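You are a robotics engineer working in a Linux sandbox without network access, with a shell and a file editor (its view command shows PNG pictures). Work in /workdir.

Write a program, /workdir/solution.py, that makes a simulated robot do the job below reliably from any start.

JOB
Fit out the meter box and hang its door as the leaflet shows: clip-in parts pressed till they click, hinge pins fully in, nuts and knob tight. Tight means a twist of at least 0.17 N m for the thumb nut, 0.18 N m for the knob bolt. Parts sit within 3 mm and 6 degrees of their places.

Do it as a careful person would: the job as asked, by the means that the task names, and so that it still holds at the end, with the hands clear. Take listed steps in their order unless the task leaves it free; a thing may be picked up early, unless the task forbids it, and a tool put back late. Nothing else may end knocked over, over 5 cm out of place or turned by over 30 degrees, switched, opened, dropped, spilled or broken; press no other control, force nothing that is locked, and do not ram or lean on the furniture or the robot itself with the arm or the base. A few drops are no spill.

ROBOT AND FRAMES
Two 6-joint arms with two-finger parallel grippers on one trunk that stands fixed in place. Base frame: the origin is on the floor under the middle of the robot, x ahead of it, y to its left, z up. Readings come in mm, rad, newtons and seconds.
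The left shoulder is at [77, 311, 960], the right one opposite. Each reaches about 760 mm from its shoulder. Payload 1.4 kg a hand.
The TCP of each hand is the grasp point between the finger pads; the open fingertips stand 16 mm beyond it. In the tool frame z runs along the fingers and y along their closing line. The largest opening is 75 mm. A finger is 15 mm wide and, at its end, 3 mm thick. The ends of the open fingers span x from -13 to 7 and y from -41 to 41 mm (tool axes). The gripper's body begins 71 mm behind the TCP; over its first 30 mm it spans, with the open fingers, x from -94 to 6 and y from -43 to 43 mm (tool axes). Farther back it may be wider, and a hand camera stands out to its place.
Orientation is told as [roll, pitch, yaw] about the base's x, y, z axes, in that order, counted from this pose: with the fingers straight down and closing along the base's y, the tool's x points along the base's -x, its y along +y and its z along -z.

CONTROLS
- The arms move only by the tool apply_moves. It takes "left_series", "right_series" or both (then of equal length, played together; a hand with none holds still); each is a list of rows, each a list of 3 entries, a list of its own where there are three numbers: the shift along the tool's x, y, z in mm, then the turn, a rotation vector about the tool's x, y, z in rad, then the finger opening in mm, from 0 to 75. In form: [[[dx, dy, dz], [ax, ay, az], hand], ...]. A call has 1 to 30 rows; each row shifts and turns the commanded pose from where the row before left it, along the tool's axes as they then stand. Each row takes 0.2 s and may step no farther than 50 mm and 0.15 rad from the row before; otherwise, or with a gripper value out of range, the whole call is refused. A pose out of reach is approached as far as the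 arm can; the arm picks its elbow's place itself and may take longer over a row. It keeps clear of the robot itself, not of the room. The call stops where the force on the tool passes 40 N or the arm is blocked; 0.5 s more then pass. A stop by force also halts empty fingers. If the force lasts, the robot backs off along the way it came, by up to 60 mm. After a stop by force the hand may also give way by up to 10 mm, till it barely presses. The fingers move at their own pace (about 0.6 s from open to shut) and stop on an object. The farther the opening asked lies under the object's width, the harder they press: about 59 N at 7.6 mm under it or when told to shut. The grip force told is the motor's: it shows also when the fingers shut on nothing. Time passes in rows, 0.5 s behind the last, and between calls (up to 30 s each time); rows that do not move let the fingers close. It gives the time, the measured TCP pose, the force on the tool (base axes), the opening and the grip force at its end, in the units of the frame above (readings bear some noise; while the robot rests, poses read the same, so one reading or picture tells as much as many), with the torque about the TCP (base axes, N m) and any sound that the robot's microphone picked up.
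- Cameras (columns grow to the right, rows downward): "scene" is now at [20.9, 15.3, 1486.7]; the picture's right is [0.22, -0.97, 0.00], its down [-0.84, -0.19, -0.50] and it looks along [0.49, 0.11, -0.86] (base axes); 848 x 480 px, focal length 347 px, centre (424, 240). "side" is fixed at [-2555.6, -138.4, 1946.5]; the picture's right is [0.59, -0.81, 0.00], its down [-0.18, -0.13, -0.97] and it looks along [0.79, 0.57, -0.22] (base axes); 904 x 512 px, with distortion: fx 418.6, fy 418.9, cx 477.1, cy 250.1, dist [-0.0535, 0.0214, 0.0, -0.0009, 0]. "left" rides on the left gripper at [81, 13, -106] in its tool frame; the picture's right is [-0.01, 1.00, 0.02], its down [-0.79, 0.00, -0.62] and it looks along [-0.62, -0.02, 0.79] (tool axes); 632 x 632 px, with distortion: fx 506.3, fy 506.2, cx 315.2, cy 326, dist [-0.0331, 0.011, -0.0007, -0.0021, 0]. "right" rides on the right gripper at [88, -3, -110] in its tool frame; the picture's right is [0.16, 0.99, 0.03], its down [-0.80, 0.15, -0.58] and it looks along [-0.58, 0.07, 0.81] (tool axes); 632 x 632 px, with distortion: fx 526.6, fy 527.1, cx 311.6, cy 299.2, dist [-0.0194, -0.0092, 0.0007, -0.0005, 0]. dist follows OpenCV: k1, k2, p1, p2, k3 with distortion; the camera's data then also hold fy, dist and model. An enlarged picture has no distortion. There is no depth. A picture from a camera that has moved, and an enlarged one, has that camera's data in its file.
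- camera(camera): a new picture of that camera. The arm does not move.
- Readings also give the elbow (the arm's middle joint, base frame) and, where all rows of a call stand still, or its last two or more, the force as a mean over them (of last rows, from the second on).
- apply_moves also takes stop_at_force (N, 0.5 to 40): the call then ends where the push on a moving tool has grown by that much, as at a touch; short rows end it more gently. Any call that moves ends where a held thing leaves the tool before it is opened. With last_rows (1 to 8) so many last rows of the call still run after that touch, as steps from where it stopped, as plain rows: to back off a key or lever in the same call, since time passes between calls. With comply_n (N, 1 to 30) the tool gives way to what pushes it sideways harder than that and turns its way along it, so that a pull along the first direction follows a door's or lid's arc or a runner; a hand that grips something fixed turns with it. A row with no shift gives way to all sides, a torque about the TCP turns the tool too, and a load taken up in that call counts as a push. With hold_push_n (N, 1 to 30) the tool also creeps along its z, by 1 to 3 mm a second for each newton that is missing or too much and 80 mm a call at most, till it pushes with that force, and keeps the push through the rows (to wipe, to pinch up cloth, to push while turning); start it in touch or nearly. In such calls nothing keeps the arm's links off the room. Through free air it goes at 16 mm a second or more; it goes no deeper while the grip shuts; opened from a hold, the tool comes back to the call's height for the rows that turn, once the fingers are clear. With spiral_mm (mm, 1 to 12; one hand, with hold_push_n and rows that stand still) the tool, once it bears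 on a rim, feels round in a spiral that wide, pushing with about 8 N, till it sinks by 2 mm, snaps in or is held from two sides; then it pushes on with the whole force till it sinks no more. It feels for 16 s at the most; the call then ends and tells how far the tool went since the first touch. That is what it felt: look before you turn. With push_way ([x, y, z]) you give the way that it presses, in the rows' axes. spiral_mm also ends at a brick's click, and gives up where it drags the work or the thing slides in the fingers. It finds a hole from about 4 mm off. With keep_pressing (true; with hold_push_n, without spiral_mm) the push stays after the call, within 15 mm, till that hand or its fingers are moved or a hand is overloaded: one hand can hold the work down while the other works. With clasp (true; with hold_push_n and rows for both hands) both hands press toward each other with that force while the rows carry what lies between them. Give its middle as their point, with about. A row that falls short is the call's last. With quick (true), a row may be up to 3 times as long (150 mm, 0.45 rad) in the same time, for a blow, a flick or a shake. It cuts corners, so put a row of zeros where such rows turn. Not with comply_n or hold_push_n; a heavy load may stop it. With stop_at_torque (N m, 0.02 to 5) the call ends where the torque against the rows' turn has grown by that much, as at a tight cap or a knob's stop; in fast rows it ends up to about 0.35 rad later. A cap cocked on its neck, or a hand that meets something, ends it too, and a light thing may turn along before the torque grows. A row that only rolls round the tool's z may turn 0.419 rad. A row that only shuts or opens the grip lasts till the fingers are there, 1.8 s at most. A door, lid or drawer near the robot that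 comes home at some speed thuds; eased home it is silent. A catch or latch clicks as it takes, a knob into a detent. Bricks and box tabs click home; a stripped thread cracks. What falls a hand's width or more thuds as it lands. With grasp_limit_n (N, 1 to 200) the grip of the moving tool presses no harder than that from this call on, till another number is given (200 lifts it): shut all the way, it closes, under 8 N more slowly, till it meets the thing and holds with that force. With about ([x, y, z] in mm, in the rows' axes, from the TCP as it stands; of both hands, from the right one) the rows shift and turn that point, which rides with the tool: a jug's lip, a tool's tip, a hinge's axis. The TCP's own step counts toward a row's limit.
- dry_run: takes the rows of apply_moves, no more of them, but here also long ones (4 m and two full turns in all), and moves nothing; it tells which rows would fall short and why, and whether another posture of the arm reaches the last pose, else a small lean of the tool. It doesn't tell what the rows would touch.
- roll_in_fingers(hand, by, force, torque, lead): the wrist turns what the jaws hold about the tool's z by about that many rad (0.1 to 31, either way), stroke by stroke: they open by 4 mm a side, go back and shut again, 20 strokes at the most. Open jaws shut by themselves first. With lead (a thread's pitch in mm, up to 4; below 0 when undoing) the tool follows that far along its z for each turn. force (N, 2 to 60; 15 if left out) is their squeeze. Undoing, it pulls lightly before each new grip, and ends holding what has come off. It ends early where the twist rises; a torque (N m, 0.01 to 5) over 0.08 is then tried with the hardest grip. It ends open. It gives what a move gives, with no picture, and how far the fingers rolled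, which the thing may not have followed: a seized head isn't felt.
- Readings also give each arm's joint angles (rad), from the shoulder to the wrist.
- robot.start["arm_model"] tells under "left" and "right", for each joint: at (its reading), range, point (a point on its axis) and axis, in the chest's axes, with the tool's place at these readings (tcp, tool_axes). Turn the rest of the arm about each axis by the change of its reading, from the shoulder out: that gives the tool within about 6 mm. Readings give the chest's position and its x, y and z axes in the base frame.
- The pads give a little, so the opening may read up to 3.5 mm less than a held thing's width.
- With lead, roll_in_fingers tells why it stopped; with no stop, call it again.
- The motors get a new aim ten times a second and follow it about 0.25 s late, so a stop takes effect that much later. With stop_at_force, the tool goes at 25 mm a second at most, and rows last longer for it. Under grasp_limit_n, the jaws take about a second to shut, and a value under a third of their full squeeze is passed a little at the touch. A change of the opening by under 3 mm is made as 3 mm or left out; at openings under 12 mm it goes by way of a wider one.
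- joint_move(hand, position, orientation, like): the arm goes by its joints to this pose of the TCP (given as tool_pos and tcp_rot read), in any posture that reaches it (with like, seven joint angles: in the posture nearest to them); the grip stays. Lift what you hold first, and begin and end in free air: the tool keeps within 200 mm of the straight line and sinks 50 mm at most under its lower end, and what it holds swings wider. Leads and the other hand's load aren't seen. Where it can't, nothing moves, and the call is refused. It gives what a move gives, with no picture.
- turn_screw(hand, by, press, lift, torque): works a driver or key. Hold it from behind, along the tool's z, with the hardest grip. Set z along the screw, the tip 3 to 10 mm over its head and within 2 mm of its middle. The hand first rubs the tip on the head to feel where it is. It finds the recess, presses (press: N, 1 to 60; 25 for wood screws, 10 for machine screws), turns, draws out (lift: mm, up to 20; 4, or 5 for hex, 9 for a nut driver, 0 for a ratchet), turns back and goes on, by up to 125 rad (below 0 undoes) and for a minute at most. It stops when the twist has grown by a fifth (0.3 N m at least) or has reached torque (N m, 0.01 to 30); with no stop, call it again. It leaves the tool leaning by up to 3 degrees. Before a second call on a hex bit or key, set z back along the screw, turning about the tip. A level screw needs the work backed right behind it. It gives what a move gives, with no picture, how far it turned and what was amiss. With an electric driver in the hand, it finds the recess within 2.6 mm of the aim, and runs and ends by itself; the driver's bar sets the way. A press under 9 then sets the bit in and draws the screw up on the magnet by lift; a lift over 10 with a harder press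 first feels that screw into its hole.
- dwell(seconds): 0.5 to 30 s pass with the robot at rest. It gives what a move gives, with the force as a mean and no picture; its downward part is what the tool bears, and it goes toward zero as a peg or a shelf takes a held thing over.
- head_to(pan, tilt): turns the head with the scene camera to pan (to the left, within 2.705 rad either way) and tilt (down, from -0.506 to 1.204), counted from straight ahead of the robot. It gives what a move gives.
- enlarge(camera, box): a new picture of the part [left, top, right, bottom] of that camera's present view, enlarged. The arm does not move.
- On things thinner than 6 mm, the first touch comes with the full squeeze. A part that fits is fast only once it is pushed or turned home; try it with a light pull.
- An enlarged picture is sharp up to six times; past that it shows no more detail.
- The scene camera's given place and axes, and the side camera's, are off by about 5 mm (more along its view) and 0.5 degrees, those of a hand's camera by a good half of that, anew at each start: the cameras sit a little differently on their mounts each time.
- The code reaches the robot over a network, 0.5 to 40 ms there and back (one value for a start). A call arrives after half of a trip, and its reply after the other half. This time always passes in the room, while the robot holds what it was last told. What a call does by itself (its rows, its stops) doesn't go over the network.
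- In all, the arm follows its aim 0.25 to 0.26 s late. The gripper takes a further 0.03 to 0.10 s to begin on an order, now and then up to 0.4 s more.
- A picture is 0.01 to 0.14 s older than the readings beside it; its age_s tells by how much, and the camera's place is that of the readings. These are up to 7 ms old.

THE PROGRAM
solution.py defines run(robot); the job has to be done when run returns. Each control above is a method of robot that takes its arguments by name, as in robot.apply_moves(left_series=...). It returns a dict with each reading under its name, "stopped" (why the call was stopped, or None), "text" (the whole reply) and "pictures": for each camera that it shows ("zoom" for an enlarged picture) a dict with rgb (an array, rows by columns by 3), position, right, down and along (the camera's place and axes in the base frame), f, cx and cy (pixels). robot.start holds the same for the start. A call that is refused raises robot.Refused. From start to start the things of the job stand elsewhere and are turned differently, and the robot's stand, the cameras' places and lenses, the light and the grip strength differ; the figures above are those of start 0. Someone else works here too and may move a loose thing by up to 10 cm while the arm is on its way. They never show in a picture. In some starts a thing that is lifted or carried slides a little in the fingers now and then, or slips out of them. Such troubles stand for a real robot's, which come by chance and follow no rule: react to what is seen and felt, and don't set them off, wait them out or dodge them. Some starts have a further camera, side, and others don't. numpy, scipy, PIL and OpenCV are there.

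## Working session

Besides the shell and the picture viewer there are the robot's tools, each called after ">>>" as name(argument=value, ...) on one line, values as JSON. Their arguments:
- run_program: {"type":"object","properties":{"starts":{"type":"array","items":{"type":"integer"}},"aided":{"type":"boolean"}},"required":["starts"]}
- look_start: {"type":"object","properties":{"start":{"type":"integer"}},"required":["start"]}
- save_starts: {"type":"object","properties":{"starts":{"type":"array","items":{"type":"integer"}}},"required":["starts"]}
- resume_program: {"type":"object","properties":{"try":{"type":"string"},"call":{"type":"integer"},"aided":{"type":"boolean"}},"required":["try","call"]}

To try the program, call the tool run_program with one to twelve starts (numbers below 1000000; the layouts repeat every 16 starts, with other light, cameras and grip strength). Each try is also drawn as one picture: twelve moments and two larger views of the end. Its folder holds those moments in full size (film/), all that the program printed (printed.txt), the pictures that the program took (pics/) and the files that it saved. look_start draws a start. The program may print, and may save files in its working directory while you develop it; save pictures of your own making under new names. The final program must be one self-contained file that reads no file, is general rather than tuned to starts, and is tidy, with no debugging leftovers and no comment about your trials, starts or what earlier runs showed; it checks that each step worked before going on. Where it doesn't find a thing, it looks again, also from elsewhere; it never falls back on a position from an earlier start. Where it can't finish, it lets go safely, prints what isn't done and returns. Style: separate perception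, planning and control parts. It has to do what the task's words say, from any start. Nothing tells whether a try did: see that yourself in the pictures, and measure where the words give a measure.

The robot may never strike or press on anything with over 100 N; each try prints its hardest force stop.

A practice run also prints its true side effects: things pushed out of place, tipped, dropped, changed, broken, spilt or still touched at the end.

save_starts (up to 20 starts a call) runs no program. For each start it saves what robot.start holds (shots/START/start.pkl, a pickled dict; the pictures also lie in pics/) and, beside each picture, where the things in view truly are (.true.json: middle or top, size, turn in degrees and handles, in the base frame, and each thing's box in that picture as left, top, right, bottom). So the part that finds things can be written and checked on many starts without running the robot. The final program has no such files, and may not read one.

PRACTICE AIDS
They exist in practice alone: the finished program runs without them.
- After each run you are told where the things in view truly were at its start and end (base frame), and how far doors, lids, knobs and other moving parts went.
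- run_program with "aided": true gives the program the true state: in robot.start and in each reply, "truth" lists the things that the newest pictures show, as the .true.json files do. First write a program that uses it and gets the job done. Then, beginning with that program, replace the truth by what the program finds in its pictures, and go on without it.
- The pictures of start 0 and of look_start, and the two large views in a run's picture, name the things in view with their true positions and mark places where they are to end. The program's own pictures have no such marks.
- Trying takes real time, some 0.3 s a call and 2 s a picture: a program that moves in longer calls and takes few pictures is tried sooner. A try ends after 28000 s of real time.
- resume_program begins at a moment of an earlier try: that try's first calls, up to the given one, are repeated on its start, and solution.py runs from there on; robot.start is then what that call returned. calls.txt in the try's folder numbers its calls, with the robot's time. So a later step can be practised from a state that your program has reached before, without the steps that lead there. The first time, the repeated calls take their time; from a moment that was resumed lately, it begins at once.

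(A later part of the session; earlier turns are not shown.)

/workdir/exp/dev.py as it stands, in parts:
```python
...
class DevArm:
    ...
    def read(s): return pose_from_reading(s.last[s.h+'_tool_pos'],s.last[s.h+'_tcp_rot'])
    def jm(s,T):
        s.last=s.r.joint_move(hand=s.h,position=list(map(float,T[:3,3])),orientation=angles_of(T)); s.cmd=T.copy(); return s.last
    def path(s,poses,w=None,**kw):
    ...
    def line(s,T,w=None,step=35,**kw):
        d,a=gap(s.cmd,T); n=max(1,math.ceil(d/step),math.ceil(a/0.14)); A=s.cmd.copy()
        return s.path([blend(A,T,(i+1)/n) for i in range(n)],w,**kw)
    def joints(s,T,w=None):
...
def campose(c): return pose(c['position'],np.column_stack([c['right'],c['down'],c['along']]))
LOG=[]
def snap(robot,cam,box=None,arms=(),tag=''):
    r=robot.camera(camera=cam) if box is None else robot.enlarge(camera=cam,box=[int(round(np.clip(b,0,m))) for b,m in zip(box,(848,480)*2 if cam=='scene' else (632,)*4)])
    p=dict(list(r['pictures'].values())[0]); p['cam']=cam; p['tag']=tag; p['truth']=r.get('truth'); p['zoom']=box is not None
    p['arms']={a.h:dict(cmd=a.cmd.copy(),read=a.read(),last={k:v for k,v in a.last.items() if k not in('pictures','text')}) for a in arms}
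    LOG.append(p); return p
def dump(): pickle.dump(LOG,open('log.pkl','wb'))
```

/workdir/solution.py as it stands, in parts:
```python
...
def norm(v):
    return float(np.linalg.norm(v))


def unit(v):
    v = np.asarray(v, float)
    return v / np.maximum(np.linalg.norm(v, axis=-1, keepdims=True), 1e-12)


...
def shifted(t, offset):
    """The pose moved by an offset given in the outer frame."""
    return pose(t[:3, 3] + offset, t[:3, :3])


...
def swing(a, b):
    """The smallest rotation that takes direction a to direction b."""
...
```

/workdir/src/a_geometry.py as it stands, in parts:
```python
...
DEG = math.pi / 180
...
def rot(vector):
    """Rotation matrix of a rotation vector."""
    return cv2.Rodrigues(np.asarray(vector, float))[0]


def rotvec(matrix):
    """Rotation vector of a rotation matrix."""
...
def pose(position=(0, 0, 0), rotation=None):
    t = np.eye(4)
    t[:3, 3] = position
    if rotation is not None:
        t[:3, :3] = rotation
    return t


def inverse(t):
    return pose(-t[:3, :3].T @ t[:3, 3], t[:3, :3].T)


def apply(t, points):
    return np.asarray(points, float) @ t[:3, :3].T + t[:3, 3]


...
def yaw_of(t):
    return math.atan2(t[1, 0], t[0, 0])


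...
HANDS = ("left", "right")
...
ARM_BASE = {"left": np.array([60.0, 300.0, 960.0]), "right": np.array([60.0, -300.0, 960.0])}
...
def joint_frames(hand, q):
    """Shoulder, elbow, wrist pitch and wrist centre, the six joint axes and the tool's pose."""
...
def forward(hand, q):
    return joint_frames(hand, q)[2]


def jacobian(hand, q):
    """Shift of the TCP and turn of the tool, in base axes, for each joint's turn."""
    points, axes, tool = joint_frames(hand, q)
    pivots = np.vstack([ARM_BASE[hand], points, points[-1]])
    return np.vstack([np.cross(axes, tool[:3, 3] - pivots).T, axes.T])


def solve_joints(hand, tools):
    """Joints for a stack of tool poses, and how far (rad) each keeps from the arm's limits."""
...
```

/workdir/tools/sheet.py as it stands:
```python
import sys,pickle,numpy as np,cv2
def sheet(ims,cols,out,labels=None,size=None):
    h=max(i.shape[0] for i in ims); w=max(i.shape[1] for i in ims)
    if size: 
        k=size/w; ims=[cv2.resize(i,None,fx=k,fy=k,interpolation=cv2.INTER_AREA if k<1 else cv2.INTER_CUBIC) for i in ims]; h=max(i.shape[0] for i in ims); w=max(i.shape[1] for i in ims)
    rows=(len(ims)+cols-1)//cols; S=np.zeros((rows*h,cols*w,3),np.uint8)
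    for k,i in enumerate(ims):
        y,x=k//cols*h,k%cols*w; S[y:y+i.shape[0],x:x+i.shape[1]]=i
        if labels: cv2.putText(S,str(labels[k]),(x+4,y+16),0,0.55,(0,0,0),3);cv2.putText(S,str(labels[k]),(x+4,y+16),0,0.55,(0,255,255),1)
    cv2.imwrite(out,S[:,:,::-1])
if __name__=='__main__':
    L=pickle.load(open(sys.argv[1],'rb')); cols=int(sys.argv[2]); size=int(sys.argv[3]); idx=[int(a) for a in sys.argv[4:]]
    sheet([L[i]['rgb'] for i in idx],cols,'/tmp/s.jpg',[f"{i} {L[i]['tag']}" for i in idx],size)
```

```bash
cd /workdir && export OMP_NUM_THREADS=1 && cat > tools/a_err2.py <<'EOF'
from calib import *
from scipy.optimize import least_squares
out=pickle.load(open('/workdir/data/err.pkl','rb'))
def torques(h,q):
    pts,axes,tool=joint_frames(h,q)
    piv=np.vstack([ARM_BASE[h],pts,pts[-1]])
    masses=[(1,1.47,(pts[0]+pts[1])/2),(2,0.98,(pts[1]+pts[2])/2),(3,0.47,(pts[2]*.2+pts[3]*.8)),(4,0.40,pts[3]+20*tool[:3,2]),(5,0.7,apply(tool,[-44,0,-95]))]
    t=np.zeros(6)
    for last,m,c in masses:
        for j in range(last+1): t[j]+=axes[j]@np.cross(c-piv[j],-9.81*m*Z)/1000
    return t
if __name__=='__main__':
  for n in (5,0):
    T,rec=out[n]
    for r in rec:
        r['q']=solve_joints(r['h'],r['read'])[0]; r['qc']=solve_joints(r['h'],r['cmd'])[0]; r['mount']=inverse(r['read'])@r['cam']; r['tau']=torques(r['h'],r['q'])
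    for h in HANDS:
        R=[r for r in rec if r['h']==h]
        def res(x,full=False):
            B=pose(T[:3,3]+x[:3],rot(Z*(yaw_of(T)+x[3])));  M=pose(x[4:7],rot(x[7:10])); o=x[10:16]; k=x[16:22]; sc=1+x[22]; b=x[23:29]
            e=[];dq=[]
            for r in R:
                bc=r['box_in_cam'].copy(); bc[:3,3]*=sc
                true=B@inverse(bc)@inverse(r['mount']@M); model=forward(h,r['q']+o+k*r['tau']+b*np.tanh(r['tau']/0.05))
                e.append(np.r_[true[:3,3]-model[:3,3],150*rotvec(true[:3,:3]@model[:3,:3].T)]); dq.append(solve_joints(h,true)[0]-r['q'])
            if full: return np.array(e),np.array(dq)
            return np.r_[np.ravel(e),x[:3]/6,x[3]/.01,x[4:7]/3,x[7:10]/.005,o/.05,k/.05,x[22]/.005,b/.02]
        s=least_squares(res,np.zeros(29),loss='soft_l1'); x=s.x; e,dq=res(x,True)
        print(n,h,'box',x[:3],x[3]/DEG,'mount',x[4:7],x[7:10]/DEG,'\n off',x[10:16]/DEG,'k(deg/Nm)',x[16:22]/DEG,'sc',x[22],'b',x[23:]/DEG,'\n rms',e.std(0))
        if n==5:
            for r,d,ee in list(zip(R,dq,e))[:22]: print(r['i'],d/DEG,'tau',r['tau'][1:],'cmd-read',(r['qc']-r['q'])/DEG)
EOF
cd tools && time python a_err2.py
```

```text
5 left box [-14.78  -0.99   4.61] 0.272836765678867 mount [-2.43  0.06  1.06] [-0.15 -0.07  0.01] 
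 off [ 0.8   0.67  4.81 -0.71  1.75 -0.03] k(deg/Nm) [ 0.   -0.03 -0.79  0.4  -0.41 -0.  ] sc -0.0015945398231078996 b [-0.    0.1   0.42 -0.11 -0.06  0.  ] 
 rms [0.6  1.15 1.04 0.26 0.32 0.4 ]
2 [ 0.7   0.21  1.6  -1.13  1.5  -0.17] tau [12.39  5.3   0.27  0.33 -0.  ] cmd-read [-0.21  0.32  0.5  -0.02 -0.7  -0.49]
3 [ 0.49  0.84  1.08 -0.8   1.47 -0.07] tau [12.47  5.28  0.22  0.34 -0.  ] cmd-read [ 0.47 -0.89 -0.57  0.37 -0.23 -0.49]
4 [ 0.87  0.01  2.02 -1.4   1.47 -0.18] tau [12.33  5.3   0.28  0.34 -0.  ] cmd-read [-0.35  1.18 -0.17  0.16 -0.09  0.49]
5 [ 0.81  0.12  1.86 -1.33  1.42 -0.06] tau [12.33  5.3   0.27  0.34 -0.  ] cmd-read [-0.1   1.13 -0.43  0.21 -0.11 -0.3 ]
6 [ 0.82  0.83  1.06 -0.76  1.44 -0.24] tau [12.51  5.27  0.22  0.34 -0.  ] cmd-read [-0.11 -1.46  0.17 -0.01 -0.07  0.22]
7 [ 0.53  0.54  0.78 -0.48  1.51 -0.23] tau [11.41  5.55  0.49  0.18  0.  ] cmd-read [ 0.31 -0.97  0.13 -0.25  0.46  0.65]
8 [ 0.85  0.03  1.81 -1.28  1.58  0.01] tau [11.6   5.49  0.4   0.3   0.  ] cmd-read [-0.26  0.76  0.42 -0.35 -0.52 -0.42]
9 [ 0.63  0.61  0.88 -0.77  1.68  0.07] tau [9.03 5.78 0.84 0.16 0.  ] cmd-read [ 0.34 -0.96  0.7  -0.48  0.42  0.65]
10 [ 0.62  0.45  0.75 -0.52  1.62 -0.09] tau [ 9.12  5.88  0.78 -0.01 -0.  ] cmd-read [ 0.29  0.46 -0.66  0.64  0.49  0.59]
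11 [ 0.83  0.22  1.17 -0.8   1.59 -0.12] tau [12.04  5.55  0.53  0.13 -0.  ] cmd-read [-0.27  0.96 -0.78  0.37 -0.49 -0.37]
12 [ 0.53  0.88  0.05  0.06  1.62 -0.08] tau [10.28  5.75  0.67  0.06 -0.  ] cmd-read [ 0.31 -1.02  0.48 -0.52  0.24  0.36]
13 [ 0.85  0.56  0.7  -0.42  1.65 -0.02] tau [ 8.68  5.87  0.84  0.09 -0.  ] cmd-read [-0.25 -1.02  0.91 -0.73 -0.39 -0.58]
14 [ 0.78  0.47  0.65 -0.49  1.86  0.08] tau [ 9.78  5.82  0.78 -0.15  0.  ] cmd-read [ 0.27  0.97 -0.79  0.63  0.69 -0.4 ]
15 [ 0.96  0.29  0.98 -0.72  1.66 -0.1 ] tau [ 9.85  5.76  0.81 -0.12 -0.  ] cmd-read [-0.4   0.68  0.18 -0.34 -0.36 -0.55]
16 [ 0.76  0.61  0.43 -0.33  1.87 -0.05] tau [ 9.86  5.77  0.74 -0.19  0.  ] cmd-read [ 0.32  0.1   0.01 -0.1   0.51  0.52]
17 [ 0.72  0.51  0.48 -0.42  1.87  0.03] tau [ 9.79  5.81  0.77 -0.19  0.  ] cmd-read [ 0.24  0.99 -0.14  0.36  0.34 -0.39]
18 [ 0.81  0.69  0.37 -0.29  1.88 -0.12] tau [10.    5.74  0.72 -0.19  0.  ] cmd-read [ 0.3  -1.26  0.78 -0.55  0.4   0.52]
19 [ 1.15  0.69  0.46 -0.38  1.9   0.12] tau [ 9.95  5.73  0.72 -0.19 -0.  ] cmd-read [-0.39 -0.87  0.08 -0.05  0.07 -0.25]
20 [ 0.72  0.63  0.43 -0.35  1.87 -0.09] tau [ 9.86  5.75  0.73 -0.19  0.  ] cmd-read [ 0.46 -0.05 -0.47  0.    0.35  0.67]
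21 [ 1.    0.52  0.64 -0.48  1.81  0.12] tau [10.23  5.85  0.86 -0.01  0.  ] cmd-read [-0.08  0.82 -0.86 -0.25 -0.51 -0.35]
22 [ 0.9   0.29  0.83 -0.46  1.64 -0.13] tau [11.35  5.66  0.6   0.03 -0.  ] cmd-read [-0.28  0.93 -0.74  0.62 -0.26 -0.49]
23 [ 0.58  0.71  0.32 -0.24  1.55 -0.13] tau [11.14  5.73  0.64 -0.01  0.  ] cmd-read [ 0.4  -1.29  0.82 -0.63  0.62  0.62]
5 right box [-17.8    0.35   2.26] -0.4856969746277769 mount [ 0.16 -2.7   8.44] [ 0.06 -0.04 -0.02] 
 off [-1.41  1.8   2.41  1.86 -1.84  2.2 ] k(deg/Nm) [ 0.   -0.06 -0.48  0.18  0.14  0.  ] sc -0.0055996251711097475 b [-0.    0.25  0.31  0.26  0.13  0.  ] 
 rms [0.7  0.97 1.06 0.31 0.34 0.32]
105 [-1.46  1.21 -0.11  2.3  -1.69  2.2 ] tau [11.7   5.93  0.84  0.03  0.  ] cmd-read [ 0.1   0.7  -0.42 -0.31 -0.3   0.22]
106 [-1.58  0.9   0.03  2.17 -1.72  2.28] tau [11.67  5.97  0.88  0.03 -0.  ] cmd-read [ 0.34  1.22 -0.73  0.93  0.23 -0.39]
107 [-1.26  1.54 -0.5   2.6  -1.74  2.18] tau [11.9   5.89  0.8   0.03 -0.  ] cmd-read [-0.3  -1.58  0.26 -0.55 -0.14  0.43]
108 [-1.31  1.38 -0.22  2.34 -1.86  2.26] tau [11.79  5.92  0.83  0.03 -0.  ] cmd-read [-0.47 -0.24 -0.77  0.39 -0.15 -0.45]
109 [-1.64  1.33 -0.41  2.25 -1.84  2.1 ] tau [11.79  5.93  0.84  0.03 -0.  ] cmd-read [ 0.3  -0.18 -0.15  0.11  0.12  0.5 ]
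110 [-1.45  1.28  0.05  1.95 -2.14  2.02] tau [12.68  5.77  0.68 -0.26  0.  ] cmd-read [ 0.02  1.21 -1.32  0.73  0.45  0.24]
111 [-1.37  1.37 -0.37  2.41 -1.76  2.22] tau [12.71  5.91  0.86  0.03 -0.  ] cmd-read [-0.16  0.4  -0.07  0.08 -0.62 -0.33]
112 [-1.3   1.46 -0.26  2.32 -1.76  2.14] tau [10.52  5.95  1.01  0.06 -0.  ] cmd-read [-0.3  -0.79  0.32 -0.07 -0.47  0.41]
113 [-1.59  1.19  0.01  2.16 -1.9   2.27] tau [11.95  5.89  0.84  0.04  0.  ] cmd-read [ 0.29  0.8  -0.7   0.64  0.51 -0.47]
114 [-1.5   1.38 -0.    2.13 -1.97  2.16] tau [10.76  5.93  0.94 -0.11 -0.  ] cmd-read [ 0.23 -0.86 -0.08 -0.1   0.66  0.51]
115 [-1.43  1.32 -0.21  2.34 -1.79  2.34] tau [11.7   5.98  0.89 -0.13 -0.  ] cmd-read [ 0.16  0.78 -0.8   0.35  0.38 -0.43]
116 [-1.36  1.22 -0.23  2.42 -1.64  2.18] tau [12.1   5.92  0.84  0.03 -0.  ] cmd-read [-0.19  1.33 -1.67  1.37 -0.66  0.43]
117 [-1.3   1.39 -0.54  2.6  -1.7   2.26] tau [12.96  5.92  0.88  0.07 -0.  ] cmd-read [-0.24  1.19 -1.25  0.98 -0.39 -0.4 ]
118 [-1.53  1.29  0.23  1.92 -2.06  2.14] tau [11.81  5.84  0.75 -0.18  0.  ] cmd-read [ 0.22 -1.09  0.44 -0.57  0.64  0.22]
119 [-1.28  1.34 -0.46  2.53 -1.63  2.21] tau [12.39  5.96  0.87  0.02 -0.  ] cmd-read [-0.05  0.84 -0.54  0.38 -0.26 -0.37]
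120 [-1.52  1.16 -0.06  2.32 -1.68  2.36] tau [12.32  5.99  0.9   0.02 -0.  ] cmd-read [-0.06  1.8  -1.05  1.12 -0.06 -0.1 ]
121 [-1.38  1.94 -0.73  2.7  -1.74  2.18] tau [12.53  5.92  0.82  0.02  0.  ] cmd-read [ 0.06 -1.18  0.12 -0.43 -0.15  0.45]
122 [-1.23  1.57 -0.63  2.68 -1.76  2.3 ] tau [12.51  5.93  0.83  0.02  0.  ] cmd-read [-0.4  -0.88 -0.01 -0.16 -0.2  -0.29]
123 [-1.65  1.35 -0.31  2.49 -1.78  2.08] tau [12.52  5.93  0.84  0.02 -0.  ] cmd-read [ 0.4  -0.9  -0.18  0.27  0.17  0.56]
124 [-1.3   1.13 -0.07  2.37 -1.62  2.24] tau [12.61  5.79  0.78  0.08 -0.  ] cmd-read [-0.22  0.92 -0.8   0.67 -0.44 -0.28]
125 [-1.36  1.33 -0.07  2.26 -1.84  2.27] tau [11.74  5.92  0.82 -0.11 -0.  ] cmd-read [-0.05 -0.3  -0.15  0.03  0.39  0.2 ]
126 [-1.49  1.16  0.04  2.3  -1.68  2.19] tau [12.61  5.69  0.68  0.15  0.  ] cmd-read [-0.07  0.76 -2.13  0.65 -0.39 -0.54]
0 left box [-2.84 -3.6   4.38] 0.4406937247767734 mount [-2.41 -2.34  1.78] [-0.    0.14  0.22] 
 off [ 0.13  0.31  1.57  0.43 -0.29  2.92] k(deg/Nm) [ 0.   -0.02 -0.26 -0.07  0.13  0.  ] sc -0.00047397175459449193 b [-0.    0.05  0.22  0.07  0.03  0.  ] 
 rms [0.66 1.01 0.64 0.23 0.21 0.38]
0 right box [-10.41  -9.89   6.02] 0.15007057824830844 mount [-0.94 -2.34  4.04] [ 0.06  0.01 -0.  ] 
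 off [-0.76  1.67  3.69  4.61  0.25 -4.59] k(deg/Nm) [ 0.   -0.04 -0.99 -0.    1.44 -0.  ] sc -0.002805252064461166 b [-0.    0.24  0.38  0.41 -0.19  0.  ] 
 rms [0.95 1.69 1.19 0.39 0.49 0.76]
real	0m14.368s
user	0m14.298s
sys	0m0.048s
```

```bash
cd /workdir && export OMP_NUM_THREADS=1 && cat > /tmp/k.py <<'EOF'
import sys; sys.path.insert(0,'/workdir/tools')
from a_err2 import *
for n in (5,0):
  T,rec=out[n]
  for h in HANDS:
    A=[];B=[];G_=[]
    for r in rec:
        if r['h']!=h: continue
        q=solve_joints(h,r['read'])[0]; qc=solve_joints(h,r['cmd'])[0]; J=jacobian(h,q); l=r['last']
        A.append(qc-q); B.append(J[:3].T@np.array(l[h+'_wrist_force'])/1000+J[3:].T@np.array(l[h+'_wrist_torque'])); G_.append(torques(h,q))
    A,B,G_=map(np.array,(A,B,G_))
    for j in range(6):
        M=np.column_stack([A[:,j],np.ones(len(A))]); c=np.linalg.lstsq(M,B[:,j],rcond=None)[0]; print(n,h,j,'k %.1f c %.2f rms %.2f of %.2f'%(*c,(M@c-B[:,j]).std(),B[:,j].std()),'dq range',np.percentile(A[:,j],[5,95])/DEG)
print(rec[0]['last'].keys()); print([r['last']['chest position'] for r in rec[::10]])
EOF
python /tmp/k.py
```

```text
5 left 0 k -27.9 c -0.07 rms 0.35 of 0.38 dq range [-0.35  0.43]
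5 left 1 k 15.7 c 0.10 rms 0.36 of 0.43 dq range [-1.25  1.12]
5 left 2 k -54.4 c 0.06 rms 0.74 of 0.91 dq range [-0.79  0.87]
5 left 3 k 51.7 c 0.11 rms 0.63 of 0.73 dq range [-0.72  0.61]
5 left 4 k 0.1 c 0.02 rms 0.10 of 0.10 dq range [-0.59  0.62]
5 left 5 k -6.3 c -0.01 rms 0.09 of 0.11 dq range [-0.59  0.65]
5 right 0 k -31.1 c 0.05 rms 0.35 of 0.37 dq range [-0.38  0.3 ]
5 right 1 k 23.8 c 0.09 rms 0.51 of 0.67 dq range [-1.43  1.42]
5 right 2 k -66.5 c -0.49 rms 0.87 of 1.22 dq range [-1.83  0.67]
5 right 3 k 73.1 c -0.29 rms 0.74 of 1.05 dq range [-0.57  1.21]
5 right 4 k 0.3 c -0.02 rms 0.11 of 0.11 dq range [-0.66  0.63]
5 right 5 k -6.0 c 0.03 rms 0.08 of 0.09 dq range [-0.45  0.56]
0 left 0 k 2.1 c -0.02 rms 0.36 of 0.36 dq range [-0.44  0.24]
0 left 1 k 19.0 c 0.10 rms 0.32 of 0.45 dq range [-1.15  1.51]
0 left 2 k -29.3 c 0.08 rms 0.89 of 1.00 dq range [-1.77  1.04]
0 left 3 k 38.1 c 0.12 rms 0.74 of 0.84 dq range [-0.79  1.14]
0 left 4 k -5.6 c -0.01 rms 0.12 of 0.13 dq range [-0.62  0.47]
0 left 5 k -8.2 c -0.00 rms 0.11 of 0.13 dq range [-0.67  0.71]
0 right 0 k -27.6 c 0.04 rms 0.35 of 0.38 dq range [-0.51  0.45]
0 right 1 k 17.4 c 0.14 rms 0.52 of 0.60 dq range [-1.42  1.49]
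0 right 2 k -33.4 c -0.05 rms 1.01 of 1.16 dq range [-2.23  1.2 ]
0 right 3 k 57.5 c -0.01 rms 0.72 of 0.96 dq range [-0.91  1.09]
0 right 4 k 1.1 c -0.02 rms 0.12 of 0.12 dq range [-0.69  0.73]
0 right 5 k -6.6 c 0.01 rms 0.08 of 0.10 dq range [-0.57  0.6 ]
dict_keys(['stopped', 'clock', 'left_tool_pos', 'left_tcp_rot', 'left_wrist_force', 'left_mean force', 'left_wrist_torque', 'left_gripper_width', 'left_grip_force', 'left_joint angles', 'left_elbow', 'right_tool_pos', 'right_tcp_rot', 'right_wrist_force', 'right_mean force', 'right_wrist_torque', 'right_gripper_width', 'right_grip_force', 'right_joint angles', 'right_elbow', "left joints allow a turn about the tool's z of", 'chest position', 'chest axes', 'head pan, tilt', 'truth'])
[[0.1, 0.1, 960.0], [0.1, 0.1, 960.0], [0.1, 0.1, 960.0], [0.1, 0.1, 960.0], [0.1, 0.1, 960.0], [0.1, 0.1, 960.0], [0.1, 0.1, 960.0], [0.1, 0.1, 960.0], [0.1, 0.1, 960.0]]
```

```bash
cd /workdir && export OMP_NUM_THREADS=1
cat > exp/e3.py <<'EOF'
def run(robot):
    try: run2(robot)
    finally: dump()
def run2(robot):
    L,R=DevArm(robot,'left'),DevArm(robot,'right')
    park={'left':tool([190,470,1000],30),'right':tool([190,-370,1000],-10)}
    for a in (L,R): a.joints(park[a.h])
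    def rec(a,tag):
        l=a.last; LOG.append(dict(tag=tag,h=a.h,cmd=a.cmd.copy(),read=a.read(),F=l[a.h+'_wrist_force'],M=l[a.h+'_wrist_torque'],stopped=l['stopped'],clock=l['clock'],text=l['text'],q=l[a.h+'_joint angles']))
    rng=np.random.default_rng(0)
    for a,T in ((L,tool([590,80,900],0,25)),(R,tool([430,-125,880],20,0))):
        a.joints(T,0); q0=solve_joints(a.h,T)[0]
        for sg in ([1,1,-1,1,1,1],[1,1,1,-1,-1,1]):
            for d in np.r_[np.arange(0,2.5,.25),np.arange(2.5,-2.5,-.25),np.arange(-2.5,0.1,.25)]:
                a.path([forward(a.h,q0+np.array(sg)*d*DEG)]); rec(a,'ramp')
        for k in range(40):
            a.joints(forward(a.h,q0+rng.uniform(-1.8,1.8,6)*DEG)); rec(a,'rand')
            if k%8==0: a.last=robot.dwell(seconds=2); rec(a,'dwell'); a.last=robot.dwell(seconds=10); rec(a,'dwell')
        P=tool([595,80,800],0,20) if a is L else tool([430,-25,800],20,0)
        a.joints(shifted(P,[0,0,90])); a.line(P); rec(a,'press')
        for k in range(40):
            a.line(shifted(a.cmd,[0,0,-4])); rec(a,'press')
            if a.last['stopped'] or norm(a.last[a.h+'_wrist_force'])>30: break
        print(a.last['text'])
        while a.cmd[2,3]<800: a.line(shifted(a.cmd,[0,0,6])); rec(a,'lift')
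        a.line(shifted(a.cmd,[0,0,-60]),step=5,stop_at_force=5); rec(a,'touch'); print(a.last['text'])
        a.path([a.cmd]*2); rec(a,'touch')
        a.path([a.cmd]*15,hold_push_n=15); rec(a,'hold'); print(a.last['text'])
        a.path([a.cmd]*2); rec(a,'hold')
        a.line(shifted(a.cmd,[0,0,150])); rec(a,'up')
        a.jm(park[a.h]); rec(a,'jm')
    robot.head_to(pan=0.25,tilt=0.8)
    c=snap(robot,'scene',arms=(L,R)); eye=np.array(c['position'])
    def zoom(c,p,r,tag,cam,extra=0):
        P=apply(inverse(campose(c)),p); uv=P[:2]/P[2]*c['f']+[c['cx'],c['cy']]; w=r/P[2]*c['f']+extra
        return snap(robot,cam,[uv[0]-w,uv[1]-w,uv[0]+w,uv[1]+w],arms=(L,R),tag=tag)
    for ax,w in ((Y,75),(-Y,0),(X,75),(X,20),(-X,75),(-X,0),(Z,75),(Z,20),(unit([1,1,1]),40),(unit([-1,1,1]),75),(unit([1,-1,0]),75)):
        best=None
        for i in range(1500):
            p=rng.uniform([280,-50,1020],[450,300,1250]); Rm=rot(unit(eye-p)*rng.uniform(-3.2,3.2))@swing(ax,eye-p); T=pose(p-Rm@[0,0,-70],Rm)
            q,m=solve_joints('left',T)
            if m>0.05 and T[0,3]>250:
                pts=joint_frames('left',q)[0]
                if pts[2:,0].min()<200: continue
                sc=min(m,0.3)-norm(eye-p)/1000
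                if best is None or sc>best[0]: best=(sc,T,p)
        if best is None: print('none',ax); continue
        L.joints(best[1],w); L.line(best[1]); zoom(c,best[2],125,'grip','scene'); snap(robot,'left',arms=(L,R),tag='grip')
EOF
cat src/*.py exp/dev.py exp/e3.py > solution.py
```

```text
(no output)
```

>>> run_program(starts=[0], aided=true)

```text
start 0: the program ran to its end; ended at 452 s after 420 calls; force stops 0; side effects: none; picture: runs/009_start0/film.png
truly, at the start (base frame, mm): fuse board middle [674.0, -261.0, 766.0], turned -65.0 degrees; case door middle [596.0, 370.0, 777.0], turned 91.0 degrees; hinge pin middle [406.0, 432.0, 778.0], turned 88.0 degrees; hinge pin middle [451.0, 433.0, 778.0], turned 88.0 degrees; cable grommet middle [404.0, 174.0, 765.0], turned 21.0 degrees; cable grommet middle [435.0, 106.0, 765.0], turned -2.0 degrees; earth grommet middle [362.0, 326.0, 751.0], turned 11.0 degrees; thumb nut middle [435.0, -105.0, 765.0], turned -48.0 degrees; thumb nut middle [365.0, -47.0, 750.0], turned -156.0 degrees; fuse carrier middle [415.0, 53.0, 764.0], turned 134.0 degrees; fuse carrier middle [418.0, -298.0, 764.0], turned 118.0 degrees; fuse carrier middle [450.0, -220.0, 764.0], turned 36.0 degrees; neutral link middle [390.0, -278.0, 766.0], turned 59.0 degrees; main switch middle [485.0, -316.0, 766.0], turned -151.0 degrees; electric meter middle [533.0, -130.0, 773.0], turned 119.0 degrees; terminal cover middle [519.0, -252.0, 765.0], turned -75.0 degrees
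truly, at the end (base frame, mm): fuse board middle [674.0, -258.0, 766.0], turned -65.0 degrees; case door middle [596.0, 374.0, 777.0], turned 91.0 degrees; hinge pin middle [406.0, 436.0, 778.0], turned 1.0 degrees; hinge pin middle [451.0, 436.0, 778.0], turned 1.0 degrees; cable grommet middle [404.0, 178.0, 765.0], turned 21.0 degrees; cable grommet middle [435.0, 110.0, 765.0], turned -2.0 degrees; earth grommet middle [362.0, 326.0, 751.0], turned 11.0 degrees; thumb nut middle [435.0, -101.0, 765.0], turned -48.0 degrees; thumb nut middle [365.0, -47.0, 750.0], turned -156.0 degrees; fuse carrier middle [415.0, 57.0, 764.0], turned 134.0 degrees; fuse carrier middle [418.0, -295.0, 764.0], turned 118.0 degrees; fuse carrier middle [451.0, -216.0, 764.0], turned 36.0 degrees; neutral link middle [390.0, -274.0, 766.0], turned 59.0 degrees; main switch middle [486.0, -313.0, 766.0], turned -151.0 degrees; electric meter middle [533.0, -126.0, 773.0], turned 119.0 degrees; terminal cover middle [520.0, -249.0, 765.0], turned -75.0 degrees
right_gripper_width: 0.0
right_grip_force: 38.9
right_joint angles: [0.614, 1.077, 0.0, 0.916, 1.162, 1.566, 0.269]
right_elbow: [266.0, -154.1, 1085.1]
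right joints allow a turn about the tool's z of: [1.745, -2.269]
chest position: [-0.4, -0.1, 959.9]
chest axes: [[1.0, 0.0, 0.0006], [0.0, 1.0, 0.0], [-0.0006, 0.0, 1.0]]
head pan, tilt: [0.225, 1.044]
STOP stopped in row 4 (right hand): the force on the tool changed by as much as was asked; the commanded pose now lies on the row's line, as far along as the tool got
clock: 409.8
left_tool_pos: [192.6, 473.0, 1000.1]
left_tcp_rot: [0.01, 0.0, 0.525]
left_wrist_force: [-0.2, -0.4, -0.4]
left_wrist_torque: [0.01, -0.03, 0.01]
left_gripper_width: 0.0
left_grip_force: 42.3
left_joint angles: [-0.846, -0.051, 0.0, 1.796, 1.393, 1.581, -0.321]
left_elbow: [64.0, 304.9, 1224.0]
right_tool_pos: [425.0, -27.8, 809.4]
right_tcp_rot: [0.002, 0.011, 0.347]
right_wrist_force: [-1.0, -0.2, -0.4]
right_wrist_torque: [-0.01, 0.01, 0.03]
right_gripper_width: 0.0
right_grip_force: 38.0
right_joint angles: [0.614, 1.065, 0.0, 0.901, 1.187, 1.566, 0.265]
right_elbow: [264.9, -155.0, 1087.8]
right joints allow a turn about the tool's z of: [1.745, -2.269]
chest position: [0.1, -0.1, 959.9]
chest axes: [[1.0, 0.0, 0.0], [0.0, 1.0, 0.0], [0.0, 0.0, 1.0]]
head pan, tilt: [0.225, 1.044]
stopped in row 4 (right hand): the force on the tool changed by as much as was asked; the commanded pose now lies on the row's line, as far along as the tool got
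clock: 414.2
left_tool_pos: [192.6, 473.0, 1000.1]
left_tcp_rot: [0.01, 0.0, 0.525]
left_wrist_force: [0.1, -0.7, 0.1]
left_mean force: [0.09, -0.1, 0.08]
left_wrist_torque: [0.0, 0.03, -0.02]
left_gripper_width: 0.0
left_grip_force: 42.3
left_joint angles: [-0.846, -0.051, 0.0, 1.796, 1.393, 1.581, -0.321]
left_elbow: [64.0, 304.9, 1224.0]
right_tool_pos: [426.1, -26.2, 805.1]
right_tcp_rot: [0.005, 0.004, 0.352]
right_wrist_force: [0.9, 1.5, 14.9]
right_mean force: [0.08, 1.27, 10.67]
right_wrist_torque: [0.04, -0.61, -0.02]
right_gripper_width: 0.0
right_grip_force: 38.0
right_joint angles: [0.616, 1.066, 0.0, 0.911, 1.166, 1.566, 0.264]
right_elbow: [265.1, -154.8, 1087.1]
right joints allow a turn about the tool's z of: [1.745, -2.269]
chest position: [-0.2, -0.1, 959.9]
chest axes: [[1.0, 0.0, 0.0003], [0.0, 1.0, 0.0], [-0.0003, 0.0, 1.0]]
head pan, tilt: [0.225, 1.044]
none [0. 0. 1.]
none [0. 0. 1.]
none [0.57735027 0.57735027 0.57735027]
none [-0.57735027  0.57735027  0.57735027]
```

```bash
cd /workdir && export OMP_NUM_THREADS=1 && cp runs/009_start0/log.pkl data/e3.pkl
python -c "import matplotlib; print(matplotlib.__version__)"; cat > /tmp/k.py <<'EOF'
import sys; sys.path.insert(0,'/workdir/tools')
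from a_err2 import *
L=pickle.load(open('/workdir/data/e3.pkl','rb'))
for h in HANDS:
    R=[r for r in L if r.get('h')==h]
    for r in R: r['qc']=solve_joints(h,r['cmd'])[0]; r['qr']=solve_joints(h,r['read'])[0]
    q0=R[0]['qc']; print(h,q0,torques(h,q0))
    for r in [r for r in R if r['tag']=='ramp'][:41:2 if h=='left' else 4]: print((r['qc']-q0)[0]/DEG//.01/100,(r['qc']-r['qr'])/DEG,r['F'])
    for k,r in enumerate(R):
        if r['tag']=='dwell' and k<105: print('dwell',(r['qr']-R[k-1]['qr'])/DEG)
    for k,r in enumerate(R):
        if r['tag'] in('press','lift') and k%2==0 or r['tag'] in('touch','hold','up','jm'): print(r['tag'],r['cmd'][2,3].round(),r['read'][:3,3],(r['qc']-r['qr'])/DEG,r['F'],r['M'])
ims=[p for p in L if p['tag']=='grip']
sheet([p['rgb'] for p in ims if p['cam']=='scene'],2,'/tmp/s.jpg')
EOF
python /tmp/k.py
```

```text
left [-0.41  1.23  0.24  1.27 -0.17 -0.38] [ 0.   13.45  5.44  0.64  0.09 -0.  ]
0.0 [ -0.16   6.02 -11.3    5.56  -0.74  -0.39] [1.5, -1.0, 0.2]
0.49 [  0.22   6.04 -11.6    5.8   -0.14   0.08] [-3.0, 1.3, 0.0]
1.0 [ 0.36  3.13 -7.22  3.6   0.31  0.5 ] [-0.4, 0.3, 0.7]
1.49 [ 0.34  2.84 -4.85  2.53  0.44  0.49] [-4.9, 0.7, -0.3]
1.99 [ 0.43  1.45 -1.9   1.03  0.63  0.74] [1.3, -1.1, 0.4]
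2.49 [ 0.35  2.68 -5.06  2.6   0.48  0.36] [-3.1, 1.5, 0.3]
1.99 [-0.02  1.48 -1.94  0.97 -0.01 -0.19] [-0.9, 0.8, 0.2]
1.49 [-0.18 -0.2   0.33 -0.28 -0.41 -0.04] [0.1, -0.2, 0.2]
1.0 [-0.28 -0.37  1.   -0.61 -0.68 -0.27] [0.8, 0.6, 0.5]
0.49 [-0.19  0.88 -2.05  0.74 -0.51 -0.19] [0.5, 0.5, -0.6]
0.0 [-0.29  1.11 -2.99  1.05 -0.63 -0.23] [0.9, -0.2, 1.1]
-0.51 [-0.27 -0.84  0.5  -0.95 -0.43 -0.47] [0.7, 0.7, 0.1]
-1.01 [-0.29  0.2  -2.11  0.59 -0.44 -0.2 ] [-0.2, -0.2, -0.3]
-1.51 [-0.25 -1.82  1.5  -1.37 -0.52 -0.23] [0.8, 0.4, -1.3]
-2.01 [-0.26 -2.26  2.   -1.62 -0.57 -0.18] [1.7, 0.1, -1.8]
-2.51 [-0.27 -2.48  2.5  -1.87 -0.69 -0.25] [2.2, -0.8, -0.8]
-2.01 [-0.02 -1.14  0.24 -0.42 -0.24  0.13] [-0.1, 0.1, -1.5]
-1.51 [ 0.34 -1.53  1.5  -0.91  0.23  0.68] [-0.1, -1.1, -1.1]
-1.01 [ 0.17  0.29 -1.83  1.14  0.22  0.31] [0.8, -0.9, -0.6]
-0.51 [ 0.39  1.87 -5.33  2.7   0.67  0.61] [0.3, -0.7, -0.7]
0.0 [ 0.3   1.06 -1.65  0.86  0.68  0.49] [1.7, -0.6, -0.8]
dwell [ 0.02  0.98 -1.93  1.06  0.05  0.  ]
dwell [0. 0. 0. 0. 0. 0.]
dwell [-0.03  0.31 -0.73  0.31 -0.06 -0.01]
dwell [0. 0. 0. 0. 0. 0.]
dwell [-0.02 -0.12  0.22 -0.14  0.08  0.09]
dwell [0. 0. 0. 0. 0. 0.]
press 800.0 [572.1  89.9 864.6] [ 0.04  8.01 -0.99 -6.87  0.07 -0.47] [-2.9, 0.3, 0.3] [0.0, 0.01, -0.02]
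press 792.0 [569.1  92.  842.9] [ -0.05  11.48 -11.06  -1.86   0.04  -0.51] [5.1, -3.2, -0.7] [0.01, 0.04, -0.03]
press 784.0 [569.9  91.  839. ] [  0.03  13.93 -15.18   0.34   0.11  -0.45] [4.7, -2.0, 0.8] [0.08, 0.02, -0.03]
press 776.0 [570.2  90.8 830.5] [  0.02  15.1  -17.72   1.71   0.1   -0.29] [7.9, -3.1, 0.8] [0.03, 0.04, -0.03]
press 768.0 [568.9  91.1 820.2] [  0.05  16.43 -20.92   3.35   0.08  -0.4 ] [5.0, -2.1, -0.2] [0.01, 0.02, -0.02]
press 760.0 [568.   91.7 812.8] [  0.04  18.   -23.98   4.87   0.13  -0.31] [2.5, -0.5, -0.1] [-0.02, 0.05, -0.02]
press 752.0 [567.4  92.1 805.1] [  0.01  18.85 -25.67   5.61   0.08  -0.32] [-0.7, 0.0, 0.0] [0.02, 0.0, -0.01]
press 744.0 [569.3  91.7 800.6] [ -0.01  19.75 -26.82   6.39   0.14  -0.3 ] [2.1, -0.6, 0.4] [-0.01, 0.01, 0.02]
press 736.0 [569.2  91.4 794.9] [ -0.01  20.58 -28.02   6.86   0.05  -0.31] [0.7, -0.8, 0.4] [0.01, 0.07, -0.01]
press 728.0 [569.   90.7 789.8] [  0.1   21.56 -29.42   7.48   0.17  -0.23] [1.6, -1.0, 2.2] [-0.01, 0.02, -0.03]
press 720.0 [569.4  90.9 789.4] [  0.06  22.29 -29.22   6.55   0.16  -0.27] [4.0, -2.4, 5.5] [0.03, 0.07, -0.01]
press 712.0 [569.4  91.  789.3] [  0.04  23.55 -30.02   6.3    0.11  -0.32] [4.2, -1.3, 5.3] [0.05, 0.13, -0.02]
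press 704.0 [568.7  90.6 788.1] [  0.11  24.57 -30.57   5.82   0.13  -0.25] [-4.5, 2.0, 9.1] [0.01, 0.11, 0.02]
press 696.0 [568.9  90.2 788.3] [  0.14  25.76 -31.17   5.49   0.12  -0.26] [1.9, -2.1, 9.6] [0.09, 0.15, 0.0]
press 688.0 [568.5  90.7 787.2] [  0.11  26.89 -31.94   5.18   0.13  -0.29] [-6.2, 0.9, 12.3] [0.02, 0.1, 0.04]
press 680.0 [568.6  90.7 787. ] [  0.11  27.81 -32.07   4.45   0.15  -0.29] [-3.9, 1.9, 13.5] [0.07, 0.16, 0.01]
press 672.0 [568.9  90.2 786.4] [  0.15  28.45 -31.75   3.48   0.16  -0.26] [-2.6, 0.6, 17.9] [0.02, 0.2, 0.01]
press 664.0 [568.9  90.4 785.9] [  0.13  29.33 -31.87   2.73   0.16  -0.28] [-11.5, 4.4, 17.7] [0.04, 0.13, 0.0]
press 656.0 [569.   90.4 785.4] [  0.13  30.13 -31.85   1.91   0.15  -0.28] [-11.3, 4.3, 20.3] [0.03, 0.15, 0.02]
press 648.0 [569.1  90.8 785. ] [  0.09  30.57 -31.06   0.43   0.17  -0.29] [-10.1, 3.3, 24.5] [0.05, 0.2, 0.02]
press 640.0 [568.9  90.3 784.4] [  0.16  31.13 -30.59  -0.76   0.24  -0.25] [-10.8, 3.8, 26.7] [0.07, 0.27, 0.0]
lift 652.0 [568.8  90.3 785.2] [  0.13  30.01 -30.75   0.57   0.1   -0.34] [-7.7, 3.4, 23.1] [0.06, 0.25, 0.04]
lift 664.0 [569.1  90.5 786.1] [  0.1   28.68 -30.49   1.65   0.09  -0.37] [-5.2, 1.2, 20.3] [0.05, 0.24, 0.0]
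lift 676.0 [569.4  91.  786.9] [  0.07  27.74 -31.07   3.37   0.2   -0.32] [-2.2, 0.2, 17.5] [0.04, 0.17, 0.01]
lift 688.0 [569.3  91.1 787.7] [  0.03  26.6  -31.24   4.73   0.08  -0.36] [-1.4, -0.2, 12.4] [0.04, 0.11, 0.0]
lift 700.0 [569.2  91.2 788.3] [  0.04  25.55 -31.65   6.29   0.13  -0.37] [0.5, 0.2, 10.0] [0.05, 0.16, -0.02]
lift 712.0 [569.3  91.5 788.9] [ -0.01  24.1  -31.23   7.23   0.07  -0.4 ] [0.3, 0.4, 5.0] [0.02, 0.07, 0.0]
lift 724.0 [572.7  89.8 793.6] [  0.04  22.9  -30.53   8.56   0.15  -0.36] [-4.9, 2.2, 0.9] [0.03, 0.02, 0.02]
lift 736.0 [570.6  90.4 796.8] [  0.05  21.49 -29.52   8.29   0.1   -0.37] [-3.9, 2.7, -1.1] [0.02, -0.02, 0.01]
lift 748.0 [572.4  90.  810.8] [  0.01  20.33 -26.68   6.86   0.1   -0.33] [-4.8, 1.6, 0.3] [0.0, -0.04, -0.01]
lift 760.0 [572.5  89.3 822.4] [  0.1   18.67 -23.34   5.02   0.19  -0.23] [-7.3, 2.8, 0.3] [-0.03, -0.03, -0.02]
lift 772.0 [573.3  89.5 836.2] [  0.04  17.75 -21.02   4.02   0.14  -0.34] [-3.0, 1.2, 0.0] [-0.05, -0.05, -0.02]
lift 784.0 [571.4  89.7 844.1] [  0.08  15.8  -17.87   2.28   0.09  -0.33] [-0.9, 0.8, -0.2] [0.01, -0.04, -0.02]
lift 796.0 [573.1  89.7 861.8] [ -0.01  13.8  -12.55  -0.35   0.04  -0.29] [-3.8, 1.3, -0.3] [0.02, -0.06, 0.01]
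touch 742.0 [571.3  90.6 846.1] [  0.01  18.59 -13.78  -5.18   0.14  -0.32] [-2.0, 1.3, -0.7] [0.01, 0.0, 0.0]
touch 742.0 [573.1  89.5 852. ] [  0.01  18.52 -12.39  -5.85   0.07  -0.14] [-2.2, 1.2, -0.5] [0.01, -0.02, -0.02]
hold 742.0 [586.8  89.3 815.5] [-0.52  8.2   0.   -7.66  0.05 -0.18] [-1.3, -0.1, 1.7] [0.04, 0.02, 0.0]
hold 742.0 [586.7  89.2 815.6] [-0.5   8.21  0.   -7.68  0.05 -0.17] [0.3, -0.6, 0.8] [0.0, 0.02, 0.03]
up 892.0 [586.7  89.2 815.6] [-0.5  -7.63  0.    8.17  0.05 -0.17] [0.1, 0.1, 0.7] [0.01, 0.01, 0.02]
jm 1000.0 [ 192.5  473.1 1000.2] [ 0.27 -0.72  0.72  0.16  0.49  0.34] [0.9, 0.3, 0.7] [0.04, 0.0, 0.1]
right [ 0.43  0.76  1.17  1.21 -0.    0.08] [ 0.   10.95  5.06  0.    0.   -0.  ]
0.0 [-0.    0.27 -0.1  -0.44  0.14  0.22] [-3.9, -1.6, -0.2]
1.0 [ 0.34  0.09  0.08 -0.31  0.47  0.62] [1.6, 0.8, 0.1]
2.0 [ 0.35  0.9  -0.86  0.31  0.56  0.75] [-3.5, -2.1, 0.5]
2.0 [ 0.14 -0.26 -0.08 -0.06  0.14  0.25] [0.6, 1.1, 0.5]
1.0 [-0.31 -1.36  0.68 -0.89 -0.34 -0.31] [1.6, 1.0, 0.2]
0.0 [-0.34 -1.26 -0.08 -0.2  -0.55 -0.46] [-0.9, 0.6, -0.8]
-1.01 [-0.29 -1.17  0.13 -0.44 -0.57 -0.06] [2.8, 2.1, 0.0]
-2.0 [-0.14 -1.27 -0.03 -0.5  -0.46 -0.2 ] [-0.5, -0.2, 0.3]
-2.0 [ 0.01 -0.65 -0.81  0.11 -0.25  0.41] [0.3, -0.2, -0.2]
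-1.01 [ 0.58  0.36 -0.93  0.35  0.68  0.58] [-1.8, 0.1, -1.2]
0.0 [ 0.32  0.08  0.12 -0.27  0.58  0.49] [-2.9, -1.7, -1.1]
dwell [-0.12 -0.06  0.26 -0.09 -0.01 -0.01]
dwell [0. 0. 0. 0. 0. 0.]
dwell [ 0.01 -0.02  0.08 -0.06  0.    0.01]
dwell [0. 0. 0. 0. 0. 0.]
dwell [ 0.06 -0.05 -0.01  0.01  0.01 -0.05]
dwell [0. 0. 0. 0. 0. 0.]
press 800.0 [425.4 -27.9 808.6] [ 0.12  0.69  0.42 -2.24  0.43  0.  ] [4.6, 2.7, 5.2] [-0.02, -0.24, 0.01]
press 792.0 [424.6 -27.6 807.5] [ 0.03  1.29  0.84 -3.26  0.43  0.03] [3.3, 2.2, 9.1] [0.04, -0.39, -0.03]
press 784.0 [424.6 -27.8 806.8] [ 0.06  1.86  1.41 -4.41  0.43 -0.06] [1.7, 1.7, 10.6] [0.06, -0.5, 0.0]
press 776.0 [424.2 -27.6 805.7] [ 0.04  2.52  1.73 -5.36  0.54  0.04] [-0.3, 0.3, 12.2] [0.06, -0.59, -0.03]
press 768.0 [424.5 -28.3 805.1] [ 0.13  3.21  2.11 -6.42  0.54  0.07] [0.4, 1.6, 13.9] [0.01, -0.58, -0.02]
press 760.0 [423.8 -27.6 804. ] [ 0.01  4.08  2.04 -7.11  0.51 -0.05] [-0.1, 0.6, 17.0] [0.04, -0.72, -0.01]
press 752.0 [423.9 -28.1 803.5] [ 0.06  5.05  1.93 -7.85  0.48 -0.06] [-1.4, -0.4, 17.5] [0.12, -0.76, -0.03]
press 744.0 [423.4 -27.7 802.5] [-0.02  5.93  1.85 -8.6   0.46 -0.14] [-2.0, -0.6, 20.4] [0.11, -0.86, -0.05]
press 736.0 [423.7 -27.4 802. ] [-0.03  6.6   2.28 -9.7   0.46 -0.14] [-3.8, -1.8, 20.5] [0.15, -0.92, -0.03]
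press 728.0 [424.2 -27.9 801.4] [  0.05   7.4    2.42 -10.65   0.46  -0.06] [-3.3, -1.6, 25.0] [0.13, -0.99, -0.03]
press 720.0 [423.7 -27.6 801. ] [ -0.05   8.34   2.35 -11.55   0.35  -0.16] [-3.5, -1.2, 26.8] [0.14, -1.12, -0.09]
press 712.0 [424.1 -27.7 800.1] [ -0.     9.17   2.38 -12.4    0.35  -0.18] [-5.4, -3.4, 28.4] [0.19, -1.2, -0.11]
lift 714.0 [424.1 -28.3 800.3] [  0.05   9.05   2.19 -12.1    0.35  -0.12] [-7.5, -4.4, 28.2] [0.16, -1.25, -0.06]
lift 726.0 [424.2 -28.2 801.3] [  0.04   7.81   2.1  -10.65   0.32  -0.14] [-4.2, -1.5, 25.9] [0.13, -1.06, -0.06]
lift 738.0 [424.1 -28.2 802.2] [ 0.03  6.57  1.95 -9.26  0.32 -0.14] [-2.5, -1.8, 22.1] [0.15, -0.94, -0.02]
lift 750.0 [423.2 -28.6 802.1] [ 0.01  5.65  0.92 -7.32  0.32 -0.16] [-4.4, -0.3, 19.5] [0.06, -0.85, 0.01]
lift 762.0 [422.8 -28.2 802.9] [-0.07  4.76  0.09 -5.48  0.29 -0.19] [-3.4, -1.7, 15.6] [0.08, -0.69, 0.0]
lift 774.0 [422.8 -28.6 803.9] [-0.04  3.86 -0.71 -3.79  0.29 -0.04] [-4.3, -1.9, 10.5] [-0.02, -0.45, 0.0]
lift 786.0 [422.4 -27.9 805. ] [-0.13  2.99 -1.53 -2.09  0.29 -0.14] [0.1, 0.8, 7.1] [0.03, -0.31, 0.0]
lift 798.0 [423.  -28.6 806.6] [-0.06  2.06 -2.14 -0.69  0.21 -0.06] [-3.1, -2.8, 1.0] [0.02, 0.0, 0.01]
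touch 744.0 [425.  -27.8 809.4] [ 0.03  6.27  2.84 -9.68  0.28 -0.08] [-1.0, -0.2, -0.4] [-0.01, 0.01, 0.03]
touch 744.0 [426.1 -27.3 810.9] [  0.02   6.07   3.58 -10.12   0.24   0.25] [-2.1, -2.6, 1.1] [-0.02, 0.0, -0.01]
hold 744.0 [426.1 -26.2 805.1] [-0.05  6.02  2.41 -8.57  0.34  0.12] [0.9, 1.5, 14.9] [0.04, -0.61, -0.02]
hold 744.0 [426.2 -26.3 805.2] [-0.03  6.01  2.43 -8.59  0.34  0.14] [-0.4, 1.8, 14.4] [0.04, -0.62, 0.0]
up 894.0 [444.4 -14.5 894.5] [-0.1   3.26 -5.59  7.65 -0.02  0.65] [-2.8, -1.2, -1.3] [0.18, -0.27, 0.01]
jm 1000.0 [ 189.8 -370.7 1002.8] [-0.39 -0.68  0.96 -0.96 -0.59  0.04] [2.2, 0.1, 1.3] [-0.04, 0.01, 0.01]Traceback (most recent call last):
  File "<string>", line 1, in <module>
    import matplotlib; print(matplotlib.__version__)
    ^^^^^^^^^^^^^^^^^
ModuleNotFoundError: No module named 'matplotlib'
```

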